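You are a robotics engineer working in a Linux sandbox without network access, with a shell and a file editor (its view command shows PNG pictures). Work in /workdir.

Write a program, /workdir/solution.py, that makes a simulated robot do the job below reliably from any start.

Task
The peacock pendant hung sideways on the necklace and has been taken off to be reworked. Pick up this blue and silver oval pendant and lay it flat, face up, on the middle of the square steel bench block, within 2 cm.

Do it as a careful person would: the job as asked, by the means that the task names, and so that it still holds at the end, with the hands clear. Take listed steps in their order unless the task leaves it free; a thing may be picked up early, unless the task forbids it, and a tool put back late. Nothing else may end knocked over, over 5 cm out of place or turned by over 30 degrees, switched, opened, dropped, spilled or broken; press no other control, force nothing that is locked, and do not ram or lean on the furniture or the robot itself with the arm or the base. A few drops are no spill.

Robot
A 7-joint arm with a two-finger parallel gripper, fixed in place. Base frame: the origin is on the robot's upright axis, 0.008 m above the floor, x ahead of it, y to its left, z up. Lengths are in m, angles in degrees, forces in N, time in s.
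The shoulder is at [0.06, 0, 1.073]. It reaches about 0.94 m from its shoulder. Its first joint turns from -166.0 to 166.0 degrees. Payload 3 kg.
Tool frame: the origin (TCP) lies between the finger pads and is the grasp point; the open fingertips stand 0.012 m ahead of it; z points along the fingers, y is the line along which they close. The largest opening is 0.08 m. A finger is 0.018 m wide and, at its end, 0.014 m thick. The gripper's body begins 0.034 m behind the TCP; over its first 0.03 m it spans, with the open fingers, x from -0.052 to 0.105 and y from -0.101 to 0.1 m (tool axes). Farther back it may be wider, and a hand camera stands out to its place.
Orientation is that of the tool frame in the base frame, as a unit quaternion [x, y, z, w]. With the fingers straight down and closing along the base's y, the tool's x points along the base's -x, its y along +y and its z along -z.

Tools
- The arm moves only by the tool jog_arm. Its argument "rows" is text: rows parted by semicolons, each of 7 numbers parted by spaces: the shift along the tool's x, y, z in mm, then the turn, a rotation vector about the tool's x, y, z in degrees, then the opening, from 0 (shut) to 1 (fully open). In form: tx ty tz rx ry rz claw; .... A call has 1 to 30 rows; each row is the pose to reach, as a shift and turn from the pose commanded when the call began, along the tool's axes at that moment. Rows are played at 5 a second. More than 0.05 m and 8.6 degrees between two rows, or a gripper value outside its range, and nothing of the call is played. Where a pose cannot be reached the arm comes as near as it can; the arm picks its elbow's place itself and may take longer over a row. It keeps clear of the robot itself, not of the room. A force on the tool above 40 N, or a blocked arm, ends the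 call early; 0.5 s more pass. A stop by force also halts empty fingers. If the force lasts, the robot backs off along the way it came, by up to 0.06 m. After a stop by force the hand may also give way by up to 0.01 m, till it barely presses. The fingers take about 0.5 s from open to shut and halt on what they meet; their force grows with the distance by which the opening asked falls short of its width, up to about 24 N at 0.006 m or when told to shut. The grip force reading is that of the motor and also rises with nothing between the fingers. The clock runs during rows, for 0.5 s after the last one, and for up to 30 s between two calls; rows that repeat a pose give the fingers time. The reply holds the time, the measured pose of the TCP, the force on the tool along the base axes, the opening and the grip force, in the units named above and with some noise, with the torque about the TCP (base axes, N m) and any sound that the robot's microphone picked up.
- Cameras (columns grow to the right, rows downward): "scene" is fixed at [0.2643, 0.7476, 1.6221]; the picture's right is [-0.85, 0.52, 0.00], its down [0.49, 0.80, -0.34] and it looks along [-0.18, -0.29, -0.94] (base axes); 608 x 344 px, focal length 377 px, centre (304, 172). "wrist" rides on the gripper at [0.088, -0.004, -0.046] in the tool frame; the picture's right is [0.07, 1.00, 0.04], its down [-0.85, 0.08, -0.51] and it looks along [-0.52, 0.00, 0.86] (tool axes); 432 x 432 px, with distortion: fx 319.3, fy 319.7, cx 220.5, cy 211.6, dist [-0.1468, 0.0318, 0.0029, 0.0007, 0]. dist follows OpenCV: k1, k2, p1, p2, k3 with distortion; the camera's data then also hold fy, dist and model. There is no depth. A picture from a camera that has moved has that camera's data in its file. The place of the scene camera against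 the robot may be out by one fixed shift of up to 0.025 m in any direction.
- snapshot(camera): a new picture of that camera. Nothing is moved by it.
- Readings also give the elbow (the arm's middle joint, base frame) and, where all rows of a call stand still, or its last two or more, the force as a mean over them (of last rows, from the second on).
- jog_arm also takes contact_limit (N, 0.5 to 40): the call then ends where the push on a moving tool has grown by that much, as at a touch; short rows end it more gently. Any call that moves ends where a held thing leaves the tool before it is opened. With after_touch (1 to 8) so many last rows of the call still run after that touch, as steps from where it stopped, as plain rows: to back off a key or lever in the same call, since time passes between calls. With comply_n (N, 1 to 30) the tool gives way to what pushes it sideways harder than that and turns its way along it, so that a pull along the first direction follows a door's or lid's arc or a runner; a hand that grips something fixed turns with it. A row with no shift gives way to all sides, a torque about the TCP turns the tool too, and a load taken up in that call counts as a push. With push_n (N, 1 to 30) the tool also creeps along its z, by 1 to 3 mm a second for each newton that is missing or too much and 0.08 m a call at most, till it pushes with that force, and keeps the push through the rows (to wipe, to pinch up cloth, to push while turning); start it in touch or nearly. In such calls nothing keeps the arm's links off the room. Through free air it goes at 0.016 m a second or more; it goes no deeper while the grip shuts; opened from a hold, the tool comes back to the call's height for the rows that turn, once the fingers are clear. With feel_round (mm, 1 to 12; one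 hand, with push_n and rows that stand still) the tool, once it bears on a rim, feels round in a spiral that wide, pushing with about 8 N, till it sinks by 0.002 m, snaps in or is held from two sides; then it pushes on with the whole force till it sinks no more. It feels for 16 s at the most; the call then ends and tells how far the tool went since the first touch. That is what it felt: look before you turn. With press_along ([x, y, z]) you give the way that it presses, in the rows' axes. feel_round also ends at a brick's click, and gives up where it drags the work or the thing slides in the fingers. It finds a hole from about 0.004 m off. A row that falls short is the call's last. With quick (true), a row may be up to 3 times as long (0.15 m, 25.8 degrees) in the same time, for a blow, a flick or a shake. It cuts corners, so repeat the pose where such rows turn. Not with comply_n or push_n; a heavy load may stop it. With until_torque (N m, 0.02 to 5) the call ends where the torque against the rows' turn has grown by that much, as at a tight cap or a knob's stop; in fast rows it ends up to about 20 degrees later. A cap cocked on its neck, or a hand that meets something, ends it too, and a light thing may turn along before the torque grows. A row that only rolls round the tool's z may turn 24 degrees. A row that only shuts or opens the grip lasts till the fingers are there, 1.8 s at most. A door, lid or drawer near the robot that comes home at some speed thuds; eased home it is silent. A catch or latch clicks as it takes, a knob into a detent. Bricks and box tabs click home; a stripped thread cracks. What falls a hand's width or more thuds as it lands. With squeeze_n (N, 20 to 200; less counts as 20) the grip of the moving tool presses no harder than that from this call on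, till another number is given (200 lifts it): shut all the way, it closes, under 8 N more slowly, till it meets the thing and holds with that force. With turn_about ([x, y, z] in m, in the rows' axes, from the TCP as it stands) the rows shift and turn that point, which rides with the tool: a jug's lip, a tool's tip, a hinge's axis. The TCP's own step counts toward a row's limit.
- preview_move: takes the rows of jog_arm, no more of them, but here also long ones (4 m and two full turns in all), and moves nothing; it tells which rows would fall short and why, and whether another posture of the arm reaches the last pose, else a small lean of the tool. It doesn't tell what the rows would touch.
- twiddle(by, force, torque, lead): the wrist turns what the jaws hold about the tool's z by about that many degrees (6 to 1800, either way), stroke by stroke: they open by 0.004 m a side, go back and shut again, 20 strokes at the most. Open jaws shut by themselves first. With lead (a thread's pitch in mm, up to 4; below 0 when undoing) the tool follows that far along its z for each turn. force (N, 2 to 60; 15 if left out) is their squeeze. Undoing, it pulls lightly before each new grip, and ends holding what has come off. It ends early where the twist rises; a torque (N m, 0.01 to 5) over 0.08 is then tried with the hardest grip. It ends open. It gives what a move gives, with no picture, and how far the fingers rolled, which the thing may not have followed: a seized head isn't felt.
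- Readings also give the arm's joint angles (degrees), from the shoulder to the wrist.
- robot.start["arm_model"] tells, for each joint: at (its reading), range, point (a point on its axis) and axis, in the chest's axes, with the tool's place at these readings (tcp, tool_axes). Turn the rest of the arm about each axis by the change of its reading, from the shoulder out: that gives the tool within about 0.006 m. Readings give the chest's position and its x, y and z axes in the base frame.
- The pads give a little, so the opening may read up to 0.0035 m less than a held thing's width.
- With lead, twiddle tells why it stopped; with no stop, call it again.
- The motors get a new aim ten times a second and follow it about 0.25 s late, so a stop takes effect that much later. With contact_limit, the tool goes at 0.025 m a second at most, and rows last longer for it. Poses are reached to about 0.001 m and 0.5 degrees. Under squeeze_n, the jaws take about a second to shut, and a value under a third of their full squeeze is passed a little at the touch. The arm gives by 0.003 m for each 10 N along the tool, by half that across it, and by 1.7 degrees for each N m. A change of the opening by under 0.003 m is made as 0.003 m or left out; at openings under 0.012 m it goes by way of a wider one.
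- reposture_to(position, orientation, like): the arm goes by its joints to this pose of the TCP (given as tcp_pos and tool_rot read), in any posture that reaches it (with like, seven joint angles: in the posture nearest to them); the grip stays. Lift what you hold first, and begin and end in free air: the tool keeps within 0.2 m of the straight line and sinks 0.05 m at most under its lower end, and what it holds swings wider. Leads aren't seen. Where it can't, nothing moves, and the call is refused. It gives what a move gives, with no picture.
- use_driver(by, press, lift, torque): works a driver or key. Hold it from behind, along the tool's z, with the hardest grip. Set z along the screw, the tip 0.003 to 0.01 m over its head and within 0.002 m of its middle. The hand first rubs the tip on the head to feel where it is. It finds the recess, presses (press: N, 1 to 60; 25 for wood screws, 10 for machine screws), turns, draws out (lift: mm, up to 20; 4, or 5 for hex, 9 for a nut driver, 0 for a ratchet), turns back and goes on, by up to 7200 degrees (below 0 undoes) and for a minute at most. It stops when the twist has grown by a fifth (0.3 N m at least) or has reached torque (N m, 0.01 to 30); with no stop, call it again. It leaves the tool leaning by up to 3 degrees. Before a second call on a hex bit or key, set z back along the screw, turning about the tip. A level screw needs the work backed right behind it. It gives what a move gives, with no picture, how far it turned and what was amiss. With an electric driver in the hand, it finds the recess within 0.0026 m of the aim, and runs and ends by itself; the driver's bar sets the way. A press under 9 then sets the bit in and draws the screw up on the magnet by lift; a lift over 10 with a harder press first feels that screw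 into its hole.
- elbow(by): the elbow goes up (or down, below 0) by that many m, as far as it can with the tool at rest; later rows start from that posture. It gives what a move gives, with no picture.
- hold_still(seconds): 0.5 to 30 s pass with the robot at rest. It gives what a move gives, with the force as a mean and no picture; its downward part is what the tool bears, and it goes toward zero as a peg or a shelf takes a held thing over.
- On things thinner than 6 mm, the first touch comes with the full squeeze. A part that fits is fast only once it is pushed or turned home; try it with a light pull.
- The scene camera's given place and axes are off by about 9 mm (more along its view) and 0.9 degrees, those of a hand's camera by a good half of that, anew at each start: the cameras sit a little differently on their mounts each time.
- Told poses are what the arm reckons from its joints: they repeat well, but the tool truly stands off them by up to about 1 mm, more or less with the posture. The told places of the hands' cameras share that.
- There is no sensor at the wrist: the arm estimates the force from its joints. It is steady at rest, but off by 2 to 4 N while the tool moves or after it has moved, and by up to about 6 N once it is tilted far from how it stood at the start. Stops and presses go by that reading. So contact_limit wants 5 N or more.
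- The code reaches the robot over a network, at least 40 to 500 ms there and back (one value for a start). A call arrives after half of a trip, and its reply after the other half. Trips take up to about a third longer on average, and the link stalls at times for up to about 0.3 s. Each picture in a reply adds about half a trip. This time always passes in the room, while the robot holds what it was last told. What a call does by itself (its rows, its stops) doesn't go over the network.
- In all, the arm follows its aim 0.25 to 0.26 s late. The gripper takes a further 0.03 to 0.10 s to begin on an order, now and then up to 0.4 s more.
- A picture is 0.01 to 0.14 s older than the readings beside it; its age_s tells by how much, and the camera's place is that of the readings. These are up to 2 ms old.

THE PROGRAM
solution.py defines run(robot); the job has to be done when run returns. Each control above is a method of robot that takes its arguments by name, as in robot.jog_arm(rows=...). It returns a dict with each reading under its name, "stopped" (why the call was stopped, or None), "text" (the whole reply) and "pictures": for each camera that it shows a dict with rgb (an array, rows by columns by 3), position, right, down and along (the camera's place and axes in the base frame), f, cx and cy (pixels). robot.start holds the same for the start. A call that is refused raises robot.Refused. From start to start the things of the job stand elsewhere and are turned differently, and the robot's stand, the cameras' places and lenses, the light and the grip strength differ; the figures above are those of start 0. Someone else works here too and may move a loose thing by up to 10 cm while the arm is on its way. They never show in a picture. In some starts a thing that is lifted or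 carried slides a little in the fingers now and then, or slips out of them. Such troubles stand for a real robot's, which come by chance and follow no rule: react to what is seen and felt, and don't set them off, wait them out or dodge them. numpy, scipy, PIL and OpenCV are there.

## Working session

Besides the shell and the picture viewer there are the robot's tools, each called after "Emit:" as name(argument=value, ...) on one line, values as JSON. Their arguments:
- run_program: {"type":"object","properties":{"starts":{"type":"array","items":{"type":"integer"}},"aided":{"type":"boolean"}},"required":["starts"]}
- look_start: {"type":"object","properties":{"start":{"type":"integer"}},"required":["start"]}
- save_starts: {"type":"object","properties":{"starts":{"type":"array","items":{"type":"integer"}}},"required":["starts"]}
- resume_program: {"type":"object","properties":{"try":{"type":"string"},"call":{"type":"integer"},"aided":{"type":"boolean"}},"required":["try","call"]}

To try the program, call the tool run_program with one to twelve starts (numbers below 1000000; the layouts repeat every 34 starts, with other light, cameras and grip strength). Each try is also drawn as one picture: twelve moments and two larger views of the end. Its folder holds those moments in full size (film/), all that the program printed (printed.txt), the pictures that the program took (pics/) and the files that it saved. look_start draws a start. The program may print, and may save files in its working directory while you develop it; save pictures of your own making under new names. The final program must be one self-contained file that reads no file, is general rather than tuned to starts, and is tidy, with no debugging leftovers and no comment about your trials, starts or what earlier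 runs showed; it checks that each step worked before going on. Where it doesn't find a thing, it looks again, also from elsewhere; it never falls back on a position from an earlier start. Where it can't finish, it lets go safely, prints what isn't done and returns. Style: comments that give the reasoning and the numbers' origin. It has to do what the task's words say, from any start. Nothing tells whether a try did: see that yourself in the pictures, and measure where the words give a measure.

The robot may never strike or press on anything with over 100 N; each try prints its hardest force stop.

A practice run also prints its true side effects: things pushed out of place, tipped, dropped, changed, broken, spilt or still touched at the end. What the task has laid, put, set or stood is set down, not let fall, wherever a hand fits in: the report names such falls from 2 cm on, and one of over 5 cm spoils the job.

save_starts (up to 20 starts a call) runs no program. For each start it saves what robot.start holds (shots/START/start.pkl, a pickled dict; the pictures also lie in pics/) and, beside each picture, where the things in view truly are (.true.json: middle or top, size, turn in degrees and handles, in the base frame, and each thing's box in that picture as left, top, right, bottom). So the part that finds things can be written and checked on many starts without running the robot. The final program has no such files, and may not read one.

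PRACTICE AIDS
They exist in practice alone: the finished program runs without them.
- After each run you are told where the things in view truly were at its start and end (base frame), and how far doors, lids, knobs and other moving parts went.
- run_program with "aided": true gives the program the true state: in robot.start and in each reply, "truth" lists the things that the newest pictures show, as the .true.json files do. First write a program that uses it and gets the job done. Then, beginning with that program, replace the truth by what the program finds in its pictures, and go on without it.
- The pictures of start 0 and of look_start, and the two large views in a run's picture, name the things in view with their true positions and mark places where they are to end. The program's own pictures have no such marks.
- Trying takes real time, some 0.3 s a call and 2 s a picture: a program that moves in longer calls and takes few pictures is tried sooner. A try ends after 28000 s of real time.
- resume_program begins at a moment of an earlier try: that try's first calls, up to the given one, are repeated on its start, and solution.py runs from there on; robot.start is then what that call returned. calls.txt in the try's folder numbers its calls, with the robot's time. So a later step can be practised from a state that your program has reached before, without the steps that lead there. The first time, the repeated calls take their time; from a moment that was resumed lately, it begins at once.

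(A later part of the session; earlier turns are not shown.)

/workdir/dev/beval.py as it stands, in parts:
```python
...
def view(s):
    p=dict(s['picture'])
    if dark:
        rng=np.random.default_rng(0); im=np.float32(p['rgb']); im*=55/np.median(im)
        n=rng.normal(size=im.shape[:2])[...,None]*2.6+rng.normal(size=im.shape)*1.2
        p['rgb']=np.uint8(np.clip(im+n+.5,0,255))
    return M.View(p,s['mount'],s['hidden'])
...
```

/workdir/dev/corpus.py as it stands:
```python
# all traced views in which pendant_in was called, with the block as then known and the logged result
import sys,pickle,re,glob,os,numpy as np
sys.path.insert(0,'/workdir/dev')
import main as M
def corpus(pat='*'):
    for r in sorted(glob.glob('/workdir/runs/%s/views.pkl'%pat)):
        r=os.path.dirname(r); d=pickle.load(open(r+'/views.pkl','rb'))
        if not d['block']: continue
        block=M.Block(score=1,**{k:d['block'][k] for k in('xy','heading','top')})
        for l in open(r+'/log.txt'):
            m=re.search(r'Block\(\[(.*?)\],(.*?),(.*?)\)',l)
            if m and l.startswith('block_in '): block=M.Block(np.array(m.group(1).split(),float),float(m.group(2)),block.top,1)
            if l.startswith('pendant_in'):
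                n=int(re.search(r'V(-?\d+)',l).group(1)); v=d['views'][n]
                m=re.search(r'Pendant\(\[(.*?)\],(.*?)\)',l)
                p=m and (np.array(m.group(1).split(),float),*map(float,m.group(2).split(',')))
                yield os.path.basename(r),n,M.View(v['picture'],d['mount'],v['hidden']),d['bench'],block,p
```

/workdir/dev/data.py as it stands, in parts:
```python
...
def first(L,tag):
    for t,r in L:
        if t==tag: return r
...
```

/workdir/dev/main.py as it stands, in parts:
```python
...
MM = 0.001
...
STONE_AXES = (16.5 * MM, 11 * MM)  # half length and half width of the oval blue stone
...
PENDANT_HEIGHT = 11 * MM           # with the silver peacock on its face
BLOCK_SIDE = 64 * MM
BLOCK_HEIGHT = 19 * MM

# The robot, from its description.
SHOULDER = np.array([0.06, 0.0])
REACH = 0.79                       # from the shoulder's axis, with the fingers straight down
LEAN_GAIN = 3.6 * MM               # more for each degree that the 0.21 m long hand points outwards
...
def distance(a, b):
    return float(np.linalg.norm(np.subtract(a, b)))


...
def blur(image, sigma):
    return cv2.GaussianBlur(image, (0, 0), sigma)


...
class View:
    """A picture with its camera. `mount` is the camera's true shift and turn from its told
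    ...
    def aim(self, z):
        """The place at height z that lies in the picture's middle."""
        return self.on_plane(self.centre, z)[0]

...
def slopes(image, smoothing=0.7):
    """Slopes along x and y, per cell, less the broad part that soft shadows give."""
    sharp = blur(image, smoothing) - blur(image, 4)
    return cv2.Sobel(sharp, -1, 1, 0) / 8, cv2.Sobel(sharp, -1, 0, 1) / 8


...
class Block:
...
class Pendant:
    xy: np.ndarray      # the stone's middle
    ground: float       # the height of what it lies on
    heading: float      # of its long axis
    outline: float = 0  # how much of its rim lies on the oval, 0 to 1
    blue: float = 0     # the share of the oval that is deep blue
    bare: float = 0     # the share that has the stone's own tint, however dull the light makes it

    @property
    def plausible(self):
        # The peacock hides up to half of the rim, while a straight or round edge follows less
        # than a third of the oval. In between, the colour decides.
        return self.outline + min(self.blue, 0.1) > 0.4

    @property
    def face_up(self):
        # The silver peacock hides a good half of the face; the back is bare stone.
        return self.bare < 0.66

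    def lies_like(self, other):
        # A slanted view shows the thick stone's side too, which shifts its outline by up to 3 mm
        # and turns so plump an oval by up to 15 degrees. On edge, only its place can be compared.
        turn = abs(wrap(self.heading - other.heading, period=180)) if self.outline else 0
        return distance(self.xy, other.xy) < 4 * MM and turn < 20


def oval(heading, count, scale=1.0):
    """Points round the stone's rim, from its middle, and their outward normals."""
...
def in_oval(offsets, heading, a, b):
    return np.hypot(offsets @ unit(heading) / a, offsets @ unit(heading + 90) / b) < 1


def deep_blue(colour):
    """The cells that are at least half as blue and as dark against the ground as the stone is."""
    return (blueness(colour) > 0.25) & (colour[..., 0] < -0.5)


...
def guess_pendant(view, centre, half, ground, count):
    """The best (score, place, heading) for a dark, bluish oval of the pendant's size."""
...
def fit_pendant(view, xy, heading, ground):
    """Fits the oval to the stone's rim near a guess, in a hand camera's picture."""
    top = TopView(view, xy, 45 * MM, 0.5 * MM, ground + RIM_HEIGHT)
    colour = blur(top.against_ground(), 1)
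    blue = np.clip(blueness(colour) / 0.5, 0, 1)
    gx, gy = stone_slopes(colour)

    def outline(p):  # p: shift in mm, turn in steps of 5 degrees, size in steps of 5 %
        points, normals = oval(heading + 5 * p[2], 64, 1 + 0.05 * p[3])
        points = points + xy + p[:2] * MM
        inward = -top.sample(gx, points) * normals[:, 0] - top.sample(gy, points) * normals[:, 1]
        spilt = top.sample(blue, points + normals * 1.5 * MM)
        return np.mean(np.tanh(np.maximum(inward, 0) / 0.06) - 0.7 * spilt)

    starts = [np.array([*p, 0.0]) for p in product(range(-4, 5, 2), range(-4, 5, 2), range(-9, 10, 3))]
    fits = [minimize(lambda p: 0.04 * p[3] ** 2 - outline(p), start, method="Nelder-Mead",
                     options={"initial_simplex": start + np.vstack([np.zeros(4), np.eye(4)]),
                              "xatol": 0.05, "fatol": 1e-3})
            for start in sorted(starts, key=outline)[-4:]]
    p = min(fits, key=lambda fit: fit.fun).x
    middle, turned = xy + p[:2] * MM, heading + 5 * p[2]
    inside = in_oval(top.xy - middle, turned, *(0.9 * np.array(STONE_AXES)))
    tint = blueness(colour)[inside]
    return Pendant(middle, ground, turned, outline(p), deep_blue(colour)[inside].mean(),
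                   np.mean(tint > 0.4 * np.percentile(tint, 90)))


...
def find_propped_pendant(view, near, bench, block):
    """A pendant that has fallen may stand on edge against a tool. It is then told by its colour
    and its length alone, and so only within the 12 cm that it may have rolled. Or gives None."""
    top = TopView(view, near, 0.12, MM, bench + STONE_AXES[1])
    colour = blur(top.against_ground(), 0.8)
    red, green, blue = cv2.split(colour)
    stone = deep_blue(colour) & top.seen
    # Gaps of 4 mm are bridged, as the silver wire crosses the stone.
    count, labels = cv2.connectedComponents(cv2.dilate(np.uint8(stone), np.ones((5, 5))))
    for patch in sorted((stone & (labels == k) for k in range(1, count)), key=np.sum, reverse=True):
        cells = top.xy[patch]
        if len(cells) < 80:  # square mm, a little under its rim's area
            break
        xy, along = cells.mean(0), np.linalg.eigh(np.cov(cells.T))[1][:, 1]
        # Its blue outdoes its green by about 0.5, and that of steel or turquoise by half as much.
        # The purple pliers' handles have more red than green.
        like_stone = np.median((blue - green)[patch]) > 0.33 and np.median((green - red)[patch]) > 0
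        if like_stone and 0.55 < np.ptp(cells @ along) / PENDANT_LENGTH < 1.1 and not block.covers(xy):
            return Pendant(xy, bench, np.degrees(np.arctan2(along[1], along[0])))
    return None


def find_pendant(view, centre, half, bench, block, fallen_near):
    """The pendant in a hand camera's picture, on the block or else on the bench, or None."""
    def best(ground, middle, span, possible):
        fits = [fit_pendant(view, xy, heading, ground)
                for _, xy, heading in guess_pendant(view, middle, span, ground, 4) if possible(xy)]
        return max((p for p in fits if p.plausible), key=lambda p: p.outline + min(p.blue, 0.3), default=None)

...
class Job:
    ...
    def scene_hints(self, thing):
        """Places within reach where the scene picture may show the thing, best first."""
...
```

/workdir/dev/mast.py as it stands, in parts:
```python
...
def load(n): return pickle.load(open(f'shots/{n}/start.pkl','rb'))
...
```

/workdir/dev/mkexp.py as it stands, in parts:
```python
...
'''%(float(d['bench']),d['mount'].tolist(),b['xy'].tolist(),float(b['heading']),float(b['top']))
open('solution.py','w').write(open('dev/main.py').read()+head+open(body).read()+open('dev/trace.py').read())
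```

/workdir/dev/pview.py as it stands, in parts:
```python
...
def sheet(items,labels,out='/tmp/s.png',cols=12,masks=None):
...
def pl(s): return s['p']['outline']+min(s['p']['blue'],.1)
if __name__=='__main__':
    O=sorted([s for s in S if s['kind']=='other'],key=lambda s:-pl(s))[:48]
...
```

View /tmp/s.png

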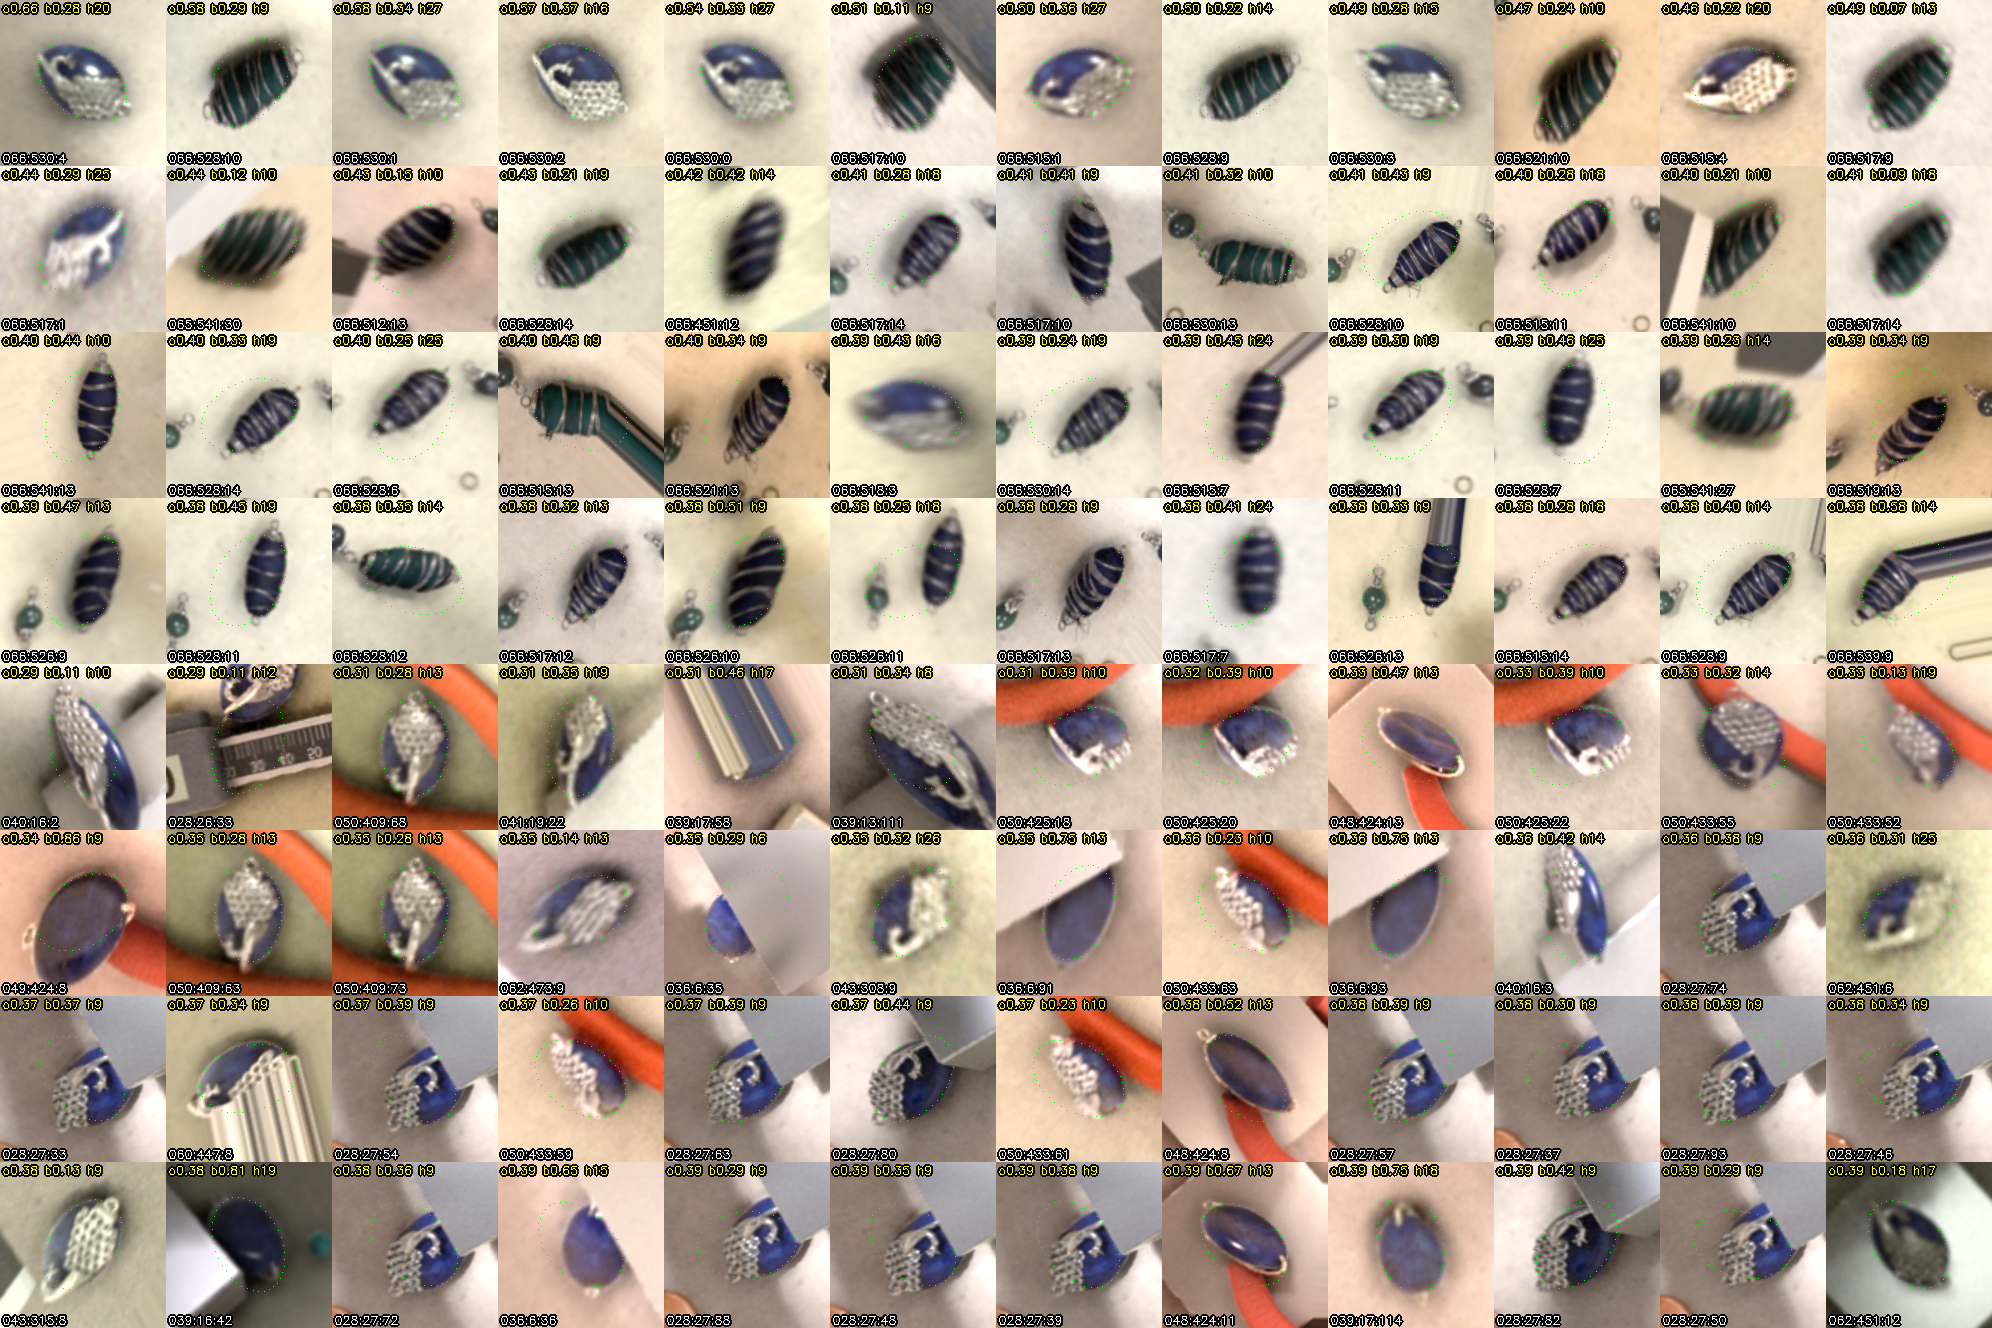

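```bash
cd /workdir && cat > dev/pf.py <<'E'
from pview import *
import matplotlib; matplotlib.use('Agg')
E
python -c "import matplotlib; print(matplotlib.__version__)"; cat > dev/pf.py <<'E'
from pview import *
import re
PEND={541:(.153,.642),451:(.115,.653),515:(.06,.604),517:(.321,.624),518:(.071,.612),519:(.115,.652),521:(.221,.686),526:(.394,.417),528:(.301,.417),512:(.164,.454),530:(.137,.526),539:(.559,.33)}
for s in S:
    if s['kind']=='other' and distance(s['p']['xy'],PEND[int(s['name'].split('start')[1])])<0.02: s['kind']='true'
def feats(s):
    c=blur(np.float32(s['rel']),1); h=s['p']['heading']
    ins=in_oval(OFF,h,*(0.9*np.array(STONE_AXES)))
    db=deep_blue(c)&ins
    f={}
    f['B25']=np.percentile(c[...,2][ins],25)
    f['B15']=np.percentile(c[...,2][ins],15)
    f['Bmed']=np.median(c[...,2][db]) if db.any() else 0
    f['BG']=np.median((c[...,2]-c[...,1])[db]) if db.any() else 0
    g=c.mean(2); sl=blur(np.hypot(*slopes(g)),2)
    tint=np.linalg.norm(c-g[...,None],axis=2)
    thing=(tint>0.15)|(sl>0.03)|(g<-0.7)
    f['fill']=thing[ins].mean(); f['seen']=s['seen'][ins].mean()
    f['o']=s['p']['outline']
    return f
def scatter(pairs,S,out='/tmp/s.png'):
    ims=[]
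    for a,b in pairs:
        im=np.full((620,620,3),255,np.uint8); A=np.array([s['f'][a] for s in S]); B=np.array([s['f'][b] for s in S])
        mx=lambda v:int(40+560*(v-A.min())/np.ptp(A)); my=lambda v:int(580-560*(v-B.min())/np.ptp(B))
        for v in np.linspace(A.min(),A.max(),8): cv2.line(im,(mx(v),0),(mx(v),590),(225,)*3); cv2.putText(im,'%.2f'%v,(mx(v)-18,602),0,.4,(0,0,0))
        for v in np.linspace(B.min(),B.max(),8): cv2.line(im,(36,my(v)),(620,my(v)),(225,)*3); cv2.putText(im,'%.2f'%v,(0,my(v)),0,.4,(0,0,0))
        for s,x,y in zip(S,A,B):
            col={'true':(0,160,0) if s['p']['bare']<.66 else (200,160,0),'other':(0,0,255),'edge':(0,0,0)}[s['kind']]
            cv2.circle(im,(mx(x),my(y)),2,col,-1 if not s.get('blk') else 1)
        cv2.putText(im,f'x {a}  y {b}',(250,616),0,.5,(0,0,0)); ims.append(im)
    cv2.imwrite(out,np.hstack(ims))
if __name__=='__main__':
    for s in S: s['f']=feats(s)
    U=[s for s in S if (pl(s)>0.38 or s['kind']=='edge')]
    scatter([('B25','o'),('Bmed','BG'),('B15','fill')],U)
E
cd dev && python pf.py
```

```text
Traceback (most recent call last):
  File "<string>", line 1, in <module>
    import matplotlib; print(matplotlib.__version__)
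    ^^^^^^^^^^^^^^^^^
ModuleNotFoundError: No module named 'matplotlib'
```

View /tmp/s.png

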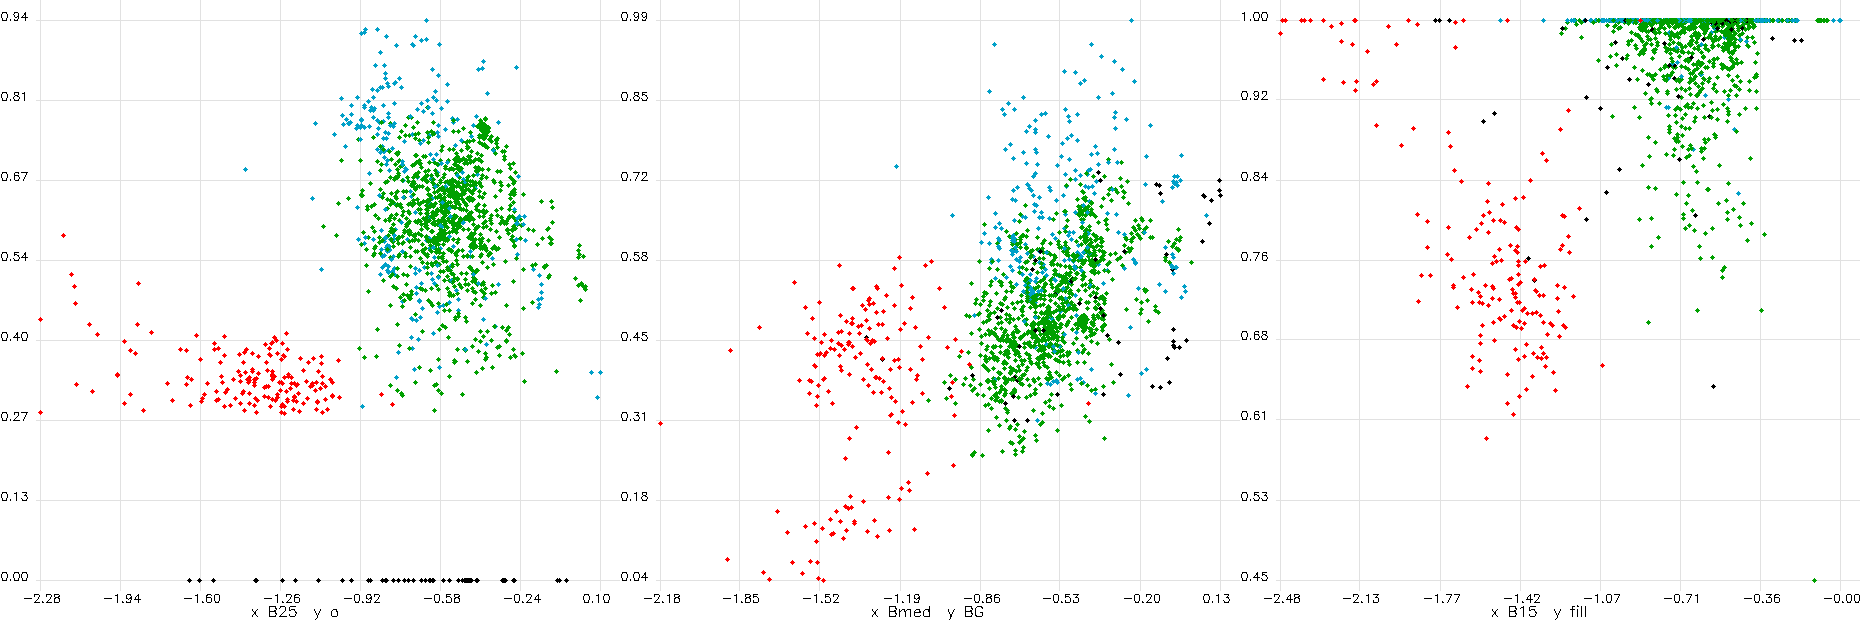

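```bash
cd /workdir/dev && cat > pf2.py <<'E'
from pf import *
import glob,os
bench={}
for s in S:
    if s['name'] not in bench:
        f='/workdir/runs/%s/views.pkl'%s['name']
        bench[s['name']]=pickle.load(open(f,'rb'))['bench'] if os.path.exists(f) else s['p']['ground']
    s['blk']=s['p']['ground']>bench[s['name']]+0.01
    s['f']=feats(s)
pickle.dump(S,open('pset.pkl','wb'))
U=[s for s in S if (pl(s)>0.4 and s['kind']!='edge') and not s['blk']]
scatter([('B15','o'),('Bmed','o'),('Bmed','fill')],U,'/tmp/s2.png')
O=sorted([s for s in U if s['kind']=='other'],key=lambda s:-s['f']['B15'])[:24]
T=sorted([s for s in U if s['kind']=='true'],key=lambda s:s['f']['B15'])[:24]
E=sorted([s for s in S if s['kind']=='edge'],key=lambda s:s['f']['Bmed'])[:24]
sheet(O+T+E,['o%.2f B%.2f m%.2f f%.2f'%(s['p']['outline'],-s['f']['B15'],-s['f']['Bmed'],s['f']['fill']) for s in O+T+E])
print(len(U),sum(s['kind']=='other' for s in U))
E
python pf2.py
```

```text
943 150
```

View /tmp/s2.png

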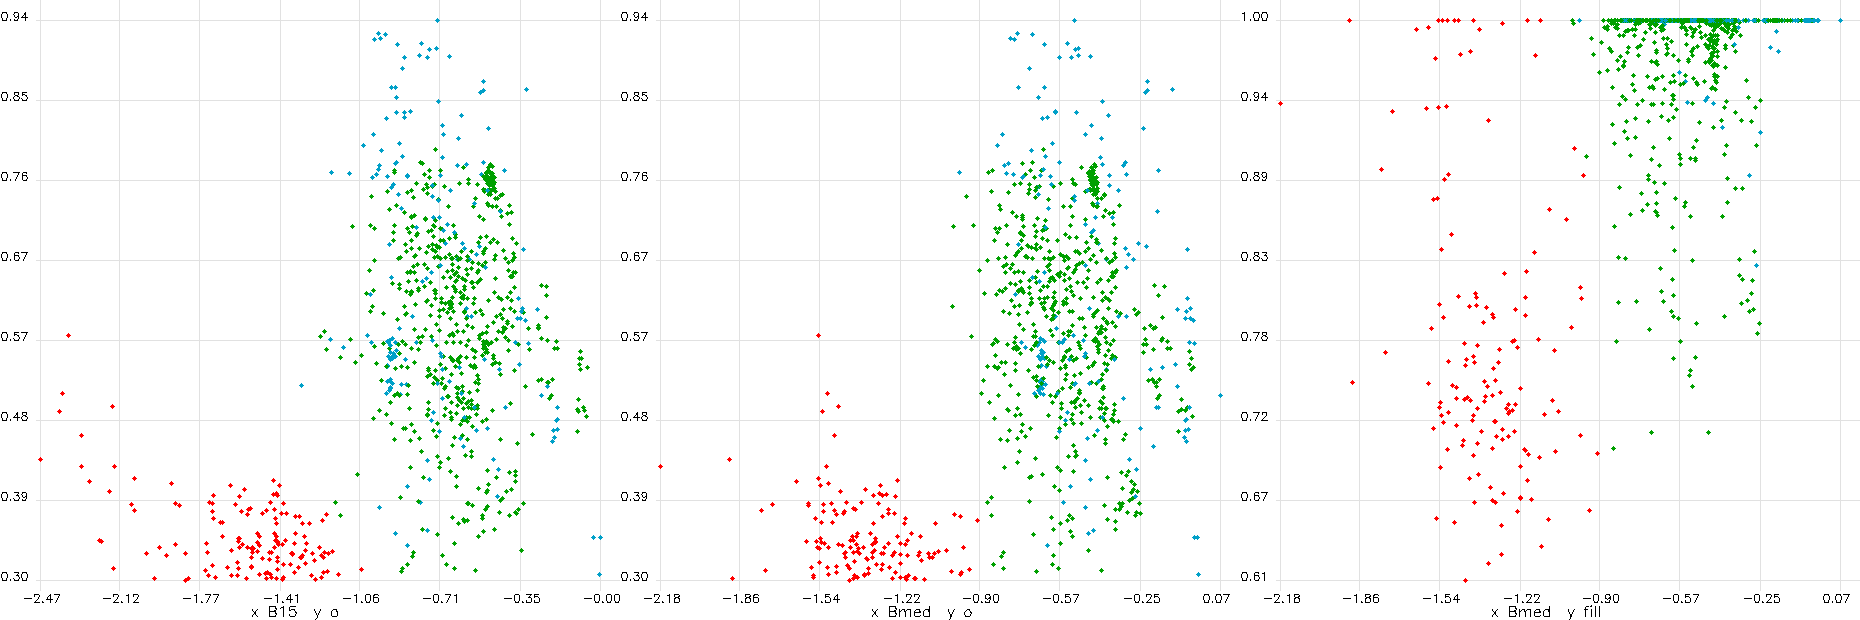

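View /tmp/s.png

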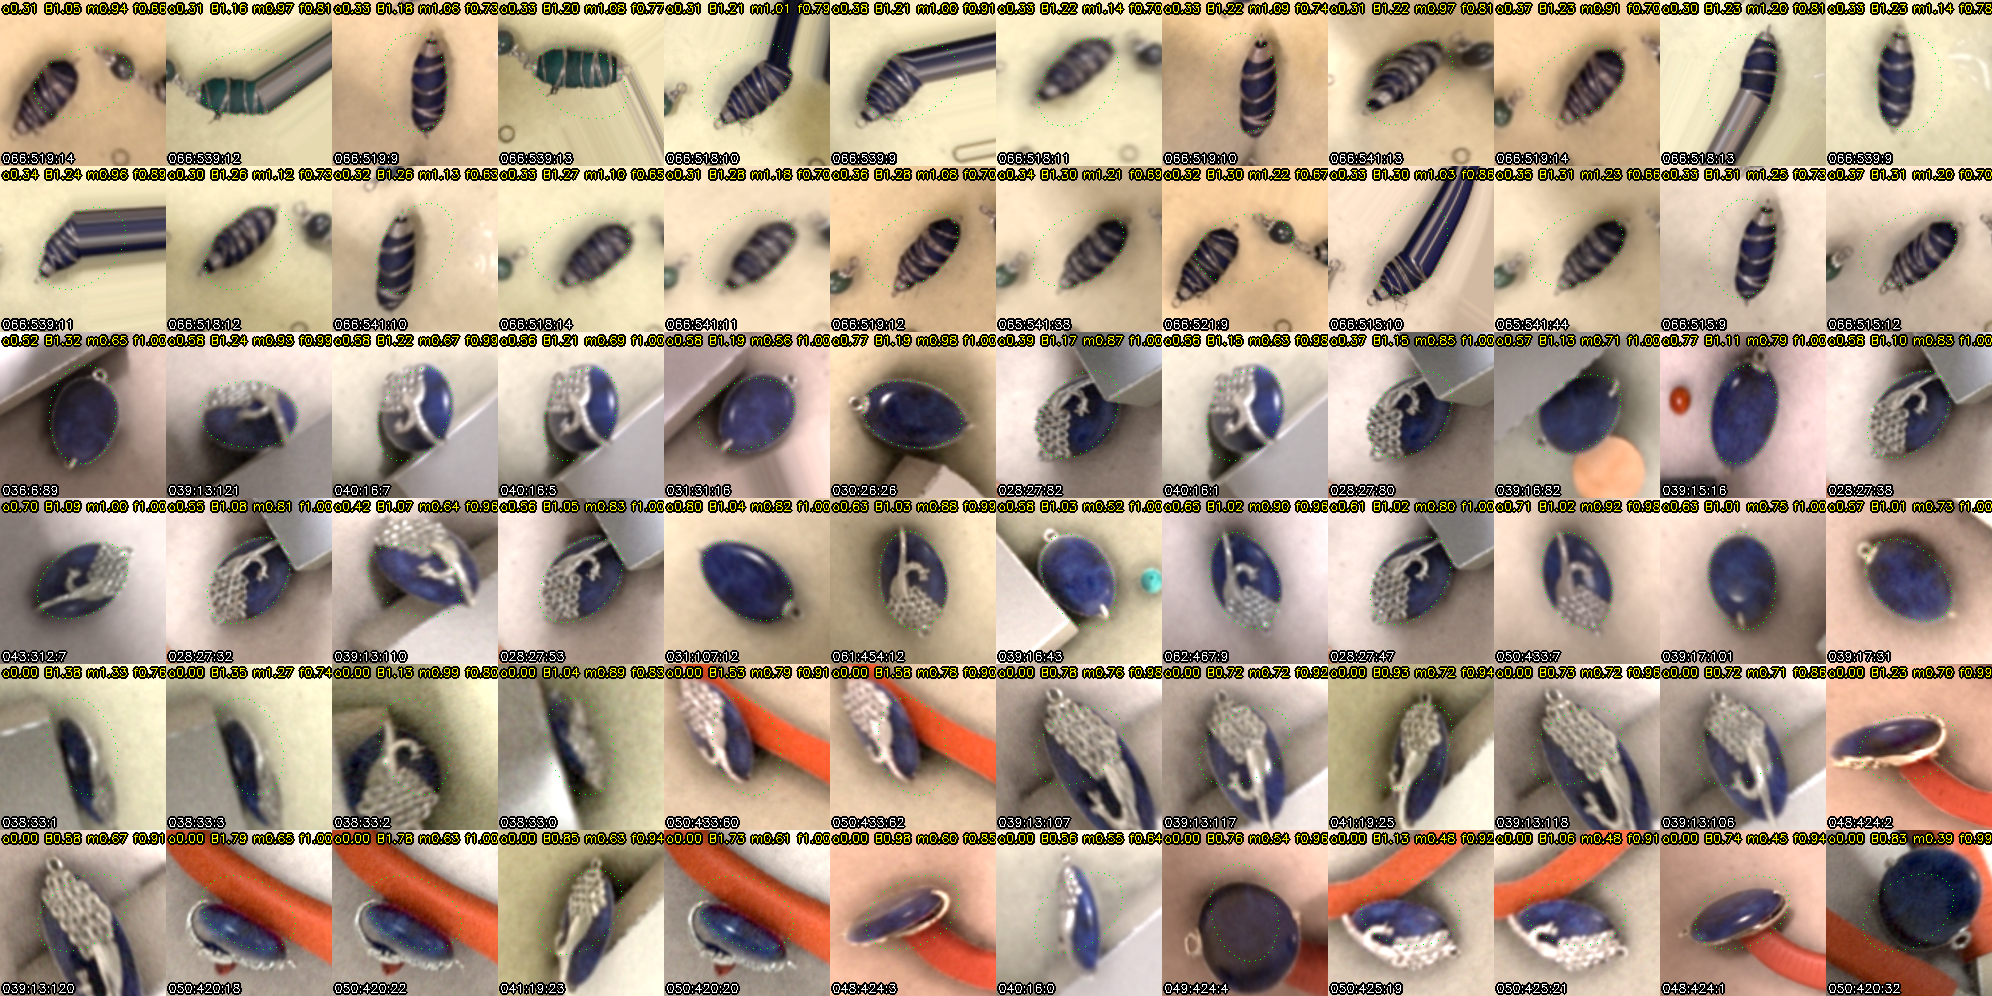

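```bash
cd /workdir/dev && cat > pf3.py <<'E'
from pview import *
S=pickle.load(open('pset.pkl','rb'))
for k,t in((.3,.8),(.35,.8),(.4,.8),(.4,.85),(.5,.9),(.3,.7)):
    sc=lambda s:pl(s)-k*max(-s['f']['B15']-t,0)
    O=sorted([sc(s) for s in S if s['kind']=='other'])[::-1]
    T=[s for s in S if s['kind']=='true' and pl(s)>.4]
    print(k,t,np.round(O[:6],3),[(s['name'],s['n'],round(sc(s),2),s['blk']) for s in T if sc(s)<=.4])
k,t=.35,.8
O=sorted([s for s in S if s['kind']=='other'],key=lambda s:-sc(s))[:24]
T=sorted([s for s in S if s['kind']=='true' and s['blk']],key=lambda s:s['f']['B15'])[:12]
sheet(O+T,['o%.2f B%.2f b%.2f s%.2f'%(s['p']['outline'],-s['f']['B15'],s['p']['blue'],sc(s)) for s in O+T])
E
python pf3.py
```

```text
0.3 0.8 [0.369 0.358 0.353 0.341 0.341 0.336] [('028_start27', 80, np.float64(0.37), np.False_), ('028_start27', 82, np.float64(0.38), np.False_), ('039_start13', 111, np.float64(0.39), np.False_), ('041_start19', 22, np.float64(0.39), np.False_)]
0.35 0.8 [0.365 0.358 0.341 0.336 0.335 0.333] [('028_start27', 80, np.float64(0.35), np.False_), ('028_start27', 82, np.float64(0.36), np.False_), ('039_start13', 111, np.float64(0.39), np.False_), ('041_start19', 22, np.float64(0.38), np.False_)]
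0.4 0.8 [0.361 0.358 0.341 0.336 0.335 0.312] [('028_start27', 80, np.float64(0.34), np.False_), ('028_start27', 82, np.float64(0.34), np.False_), ('039_start13', 111, np.float64(0.38), np.False_), ('041_start19', 22, np.float64(0.38), np.False_), ('066_start512', 3, np.float64(0.4), np.False_)]
0.4 0.85 [0.381 0.358 0.341 0.34  0.336 0.332] [('028_start27', 80, np.float64(0.36), np.False_), ('028_start27', 82, np.float64(0.36), np.False_), ('041_start19', 22, np.float64(0.4), np.False_)]
0.5 0.9 [0.395 0.358 0.341 0.34  0.336 0.335] [('028_start27', 80, np.float64(0.35), np.False_), ('028_start27', 82, np.float64(0.35), np.False_)]
0.3 0.7 [0.358 0.341 0.339 0.336 0.323 0.311] [('028_start27', 80, np.float64(0.34), np.False_), ('028_start27', 82, np.float64(0.35), np.False_), ('036_start6', 91, np.float64(0.39), np.False_), ('039_start13', 111, np.float64(0.36), np.False_), ('041_start19', 22, np.float64(0.36), np.False_), ('048_start424', 8, np.float64(0.39), True), ('049_start424', 8, np.float64(0.4), False), ('050_start433', 55, np.float64(0.39), np.False_), ('066_start512', 3, np.float64(0.37), np.False_), ('066_start517', 0, np.float64(0.39), np.False_)]
```

View /tmp/s.png

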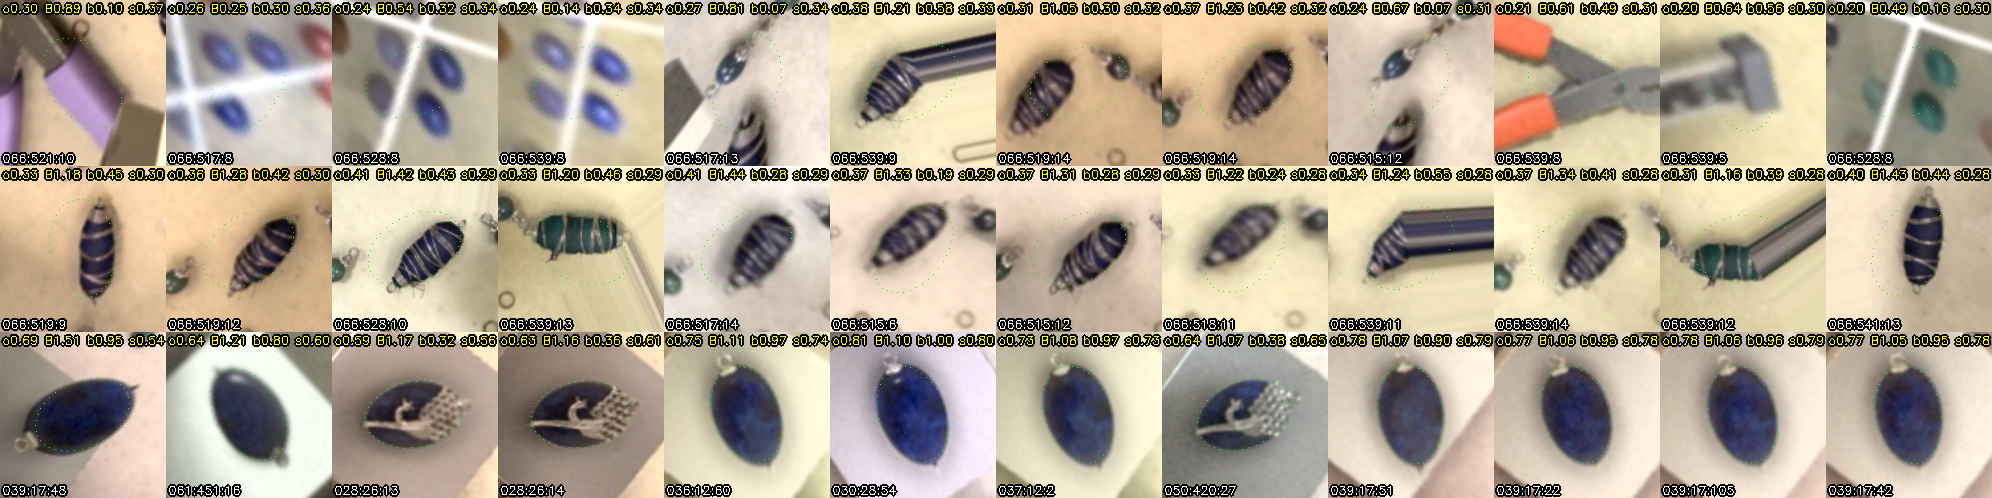

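```bash
cd /workdir && python - <<'E'
s=open('dev/main.py').read()
def rep(a,b):
    global s
    assert s.count(a)==1,a
    s=s.replace(a,b)
rep('''    bare: float = 0     # the share that has the stone's own tint, however dull the light makes it
''','''    bare: float = 0     # the share that has the stone's own tint, however dull the light makes it
    dark: float = 0     # by how much its darkest parts give less blue light than the ground
''')
rep('''        # than a third of the oval. In between, the colour decides.
        return self.outline + min(self.blue, 0.1) > 0.4
''','''        # than a third of the oval. In between, the colour decides. The necklace's silk beads are
        # oval too, and the darkest follow over half of the rim, so darkness counts against that.
        return self.outline + min(self.blue, 0.1) - max(self.dark - STONE_DARKNESS, 0) / 3 > 0.4
''')
rep('''BLOCK_SIDE = 64 * MM
BLOCK_HEIGHT = 19 * MM
''','''BLOCK_SIDE = 64 * MM
BLOCK_HEIGHT = 19 * MM
# The stone gives back about half as much blue light as the bench, and the navy and green silk
# beads a third to a tenth. This is the logarithm of a ratio between the two.
STONE_DARKNESS = 0.8
''')
rep('''                   np.mean(tint > 0.4 * np.percentile(tint, 90)))
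''','''                   np.mean(tint > 0.4 * np.percentile(tint, 90)), -np.percentile(colour[inside, 2], 15))
''')
rep('''        like_stone = np.median((blue - green)[patch]) > 0.33 and np.median((green - red)[patch]) > 0
''','''        like_stone = (np.median((blue - green)[patch]) > 0.33 and np.median((green - red)[patch]) > 0
                      and np.median(blue[patch]) > -STONE_DARKNESS)
''')
rep('''        fits = [fit_pendant(view, xy, heading, ground)
                for _, xy, heading in guess_pendant(view, middle, span, ground, 4) if possible(xy)]
''','''        # Six guesses, as the four silk beads may all come first.
        fits = [fit_pendant(view, xy, heading, ground)
                for _, xy, heading in guess_pendant(view, middle, span, ground, 6) if possible(xy)]
''')
open('dev/main.py','w').write(s)
E
cat > dev/pe.py <<'E'
import sys; sys.path.insert(0,'/workdir/dev')
import pickle,glob,json,numpy as np,cv2
cv2.setNumThreads(1)
import main as M, main_v10 as O
from main import *
from corpus import corpus
PEND={541:(.153,.642),451:(.115,.653),515:(.06,.604),517:(.321,.624),518:(.071,.612),519:(.115,.652),521:(.221,.686),526:(.394,.417),528:(.301,.417),512:(.164,.454),530:(.137,.526),539:(.559,.33)}
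f=lambda p:p and '%.3f,%.3f o%.2f b%.2f d%.2f'%(*p.xy,p.outline,p.blue,getattr(p,'dark',0))
if sys.argv[1]=='neg':
    n=w0=w1=0
    for r in sorted(glob.glob('runs/066*/views.pkl')):
        d=pickle.load(open(r,'rb')); block=Block(**d['block']); T=PEND[int(r.split('/')[1].split('start')[1])]
        Vs=[View(v['picture'],d['mount'],v['hidden']) for v in d['views']]
        if '541' in r:
            for g in sorted(glob.glob('runs/065_start541/pics/*_wrist.png'))[7:17]:
                pic=json.load(open(g[:-3]+'json')); pic['rgb']=cv2.imread(g)[...,::-1].copy(); Vs.append(View(pic,d['mount']))
        for k,V in enumerate(Vs):
            a=V.aim(d['bench']); half=0.2 if V.origin[2]-d['bench']>0.2 else 0.12
            o=O.find_pendant(V,a,half,d['bench'],block,a); p=find_pendant(V,a,half,d['bench'],block,a); n+=1
            w0+=bool(o and distance(o.xy,T)>0.02)
            if p and distance(p.xy,T)>0.02: w1+=1; print('WRONG',r,k,f(p))
            if o and distance(o.xy,T)<0.02 and not(p and distance(p.xy,T)<0.02): print('LOST',r,k,f(o))
    print(n,'views; wrong before',w0,'now',w1)
else:
    n=0
    for name,k,V,bench,block,l in corpus('0[3-6]*'):
        a=V.aim(bench); half=0.2 if V.origin[2]-bench>0.2 else 0.12
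        p=find_pendant(V,a,half,bench,block,a); n+=1
        if (p is None and l is None) or (p and l and distance(p.xy,l[0])<0.003): continue
        o=O.find_pendant(V,a,half,bench,block,a)
        if (p is None)!=(o is None) or (p and distance(p.xy,o.xy)>0.002): print(name,k,'old',f(o),'new',f(p),flush=True)
    print(n)
E
export OMP_NUM_THREADS=1; (time python dev/pe.py neg > /tmp/neg.txt) & (time timeout 560 python dev/pe.py pos > /tmp/pos.txt); wait; cat /tmp/neg.txt /tmp/pos.txt
```

```text
WRONG runs/066_start515/views.pkl 8 0.531,0.780 o0.00 b0.00 d0.00
WRONG runs/066_start519/views.pkl 8 0.664,0.712 o0.00 b0.00 d0.00
190 views; wrong before 94 now 2
030_start28 66 old 0.298,0.640 o0.39 b0.36 d0.00 new None
039_start13 111 old 0.338,0.669 o0.31 b0.34 d0.00 new None
041_start19 22 old 0.244,0.684 o0.31 b0.34 d0.00 new 0.243,0.681 o0.00 b0.00 d0.00
real	1m35.790s
user	1m33.572s
sys	0m0.683s
/workdir/dev/main.py:448: RuntimeWarning: Mean of empty slice.
  return Pendant(middle, ground, turned, outline(p), deep_blue(colour)[inside].mean(),
numpy/_core/_methods.py:144: RuntimeWarning: invalid value encountered in scalar divide
  ret = ret.dtype.type(ret / rcount)
Traceback (most recent call last):
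  File "/workdir/dev/pe.py", line 28, in <module>
    p=find_pendant(V,a,half,bench,block,a); n+=1
  File "/workdir/dev/main.py", line 509, in find_pendant
    flat = best(bench, centre, half, lambda xy: not block.covers(xy))
  File "/workdir/dev/main.py", line 500, in best
    fits = [fit_pendant(view, xy, heading, ground)
            ~~~~~~~~~~~^^^^^^^^^^^^^^^^^^^^^^^^^^^
  File "/workdir/dev/main.py", line 449, in fit_pendant
    np.mean(tint > 0.4 * np.percentile(tint, 90)), -np.percentile(colour[inside, 2], 15))
                         ~~~~~~~~~~~~~^^^^^^^^^^
IndexError: index -1 is out of bounds for axis 0 with size 0

real	4m41.566s
user	4m39.825s
sys	0m0.783s
```

```bash
cd /workdir && python - <<'E'
s=open('dev/main.py').read()
a='''    fits = [minimize(lambda p: 0.04 * p[3] ** 2 - outline(p), start, method="Nelder-Mead",
                     options='''
b='''    # The bounds keep an oval that slides along some long edge inside the top view.
    fits = [minimize(lambda p: 0.04 * p[3] ** 2 - outline(p), start, method="Nelder-Mead", bounds=[(-20, 20)] * 4,
                     options='''
assert s.count(a)==1
open('dev/main.py','w').write(s.replace(a,b))
s=open('dev/pe.py').read()
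s=s.replace("corpus('0[3-6]*')","corpus(sys.argv[2])").replace("        o=O.find_pendant(V,a,half,bench,block,a)\n        if (p is None)!=","        try: o=O.find_pendant(V,a,half,bench,block,a)\n        except IndexError: print('old crashed',name,k); continue\n        if (p is None)!=")
open('dev/pe.py','w').write(s)
E
export OMP_NUM_THREADS=1; (timeout 570 python dev/pe.py pos '04*' > /tmp/pos1.txt; timeout 200 python dev/pe.py neg >/tmp/neg.txt) & (time timeout 560 python dev/pe.py pos '0[56]*' > /tmp/pos2.txt); wait; cat /tmp/pos1.txt /tmp/pos2.txt /tmp/neg.txt; awk '{ if (length>118) print FILENAME": "FNR": "length }' dev/main.py
```

```text
041_start19 22 old 0.244,0.684 o0.31 b0.34 d0.00 new 0.243,0.681 o0.00 b0.00 d0.00
128
338
WRONG runs/066_start515/views.pkl 8 0.531,0.780 o0.00 b0.00 d0.00
WRONG runs/066_start519/views.pkl 8 0.664,0.712 o0.00 b0.00 d0.00
190 views; wrong before 94 now 2
real	1m13.762s
user	1m12.310s
sys	0m0.288s
```

```bash
cd /workdir && cat > dev/hints.py <<'E'
import sys; sys.path.insert(0,'/workdir/dev')
import pickle,glob,json,numpy as np,types,os
from main import *
truth={}
for f in glob.glob('shots/*/pics/*.true.json'):
    for t in json.load(open(f))['things']:
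        if t['name']=='peacock pendant': truth[int(f.split('/')[1])%34]=np.array(t.get('middle',t.get('centre')))
ran={int(r.split('start')[1]) for r in os.listdir('runs')}
n=0
for r in sorted(glob.glob('shots/*/start.pkl'),key=lambda r:int(r.split('/')[1]))[int(sys.argv[1])::2]:
    k=int(r.split('/')[1]); job=Job(types.SimpleNamespace(start=pickle.load(open(r,'rb')))); T=truth[k%34]; job.bench=T[2]-0.0057
    H=job.scene_hints('pendant'); n+=1
    rank=next((i for i,h in enumerate(H) if distance(h,T[:2])<0.1),None)
    if rank!=0: print(k,'ran' if k in ran else '',rank,T[:2].round(2),[tuple(map(float,h.round(2))) for h in H],flush=True)
print(n)
E
export OMP_NUM_THREADS=1; python dev/hints.py 0 > /tmp/h0.txt & python dev/hints.py 1 > /tmp/h1.txt; wait; cat /tmp/h0.txt /tmp/h1.txt | sort -n
```

```text
22 ran 1 [0.08 0.56] [(-0.05, 0.64), (0.1, 0.58), (-0.05, 0.67), (0.04, 0.56)]
83
84
1039  None [0.1  0.61] [(0.56, 0.52), (0.52, 0.5), (0.4, 0.76), (0.0, 0.44)]
1198  2 [0.07 0.61] [(-0.02, 0.33), (0.56, 0.49), (0.06, 0.59), (0.2, 0.3)]
```

```bash
cd /workdir && cat dev/main.py dev/trace.py > solution.py
```

```text
(no output)
```

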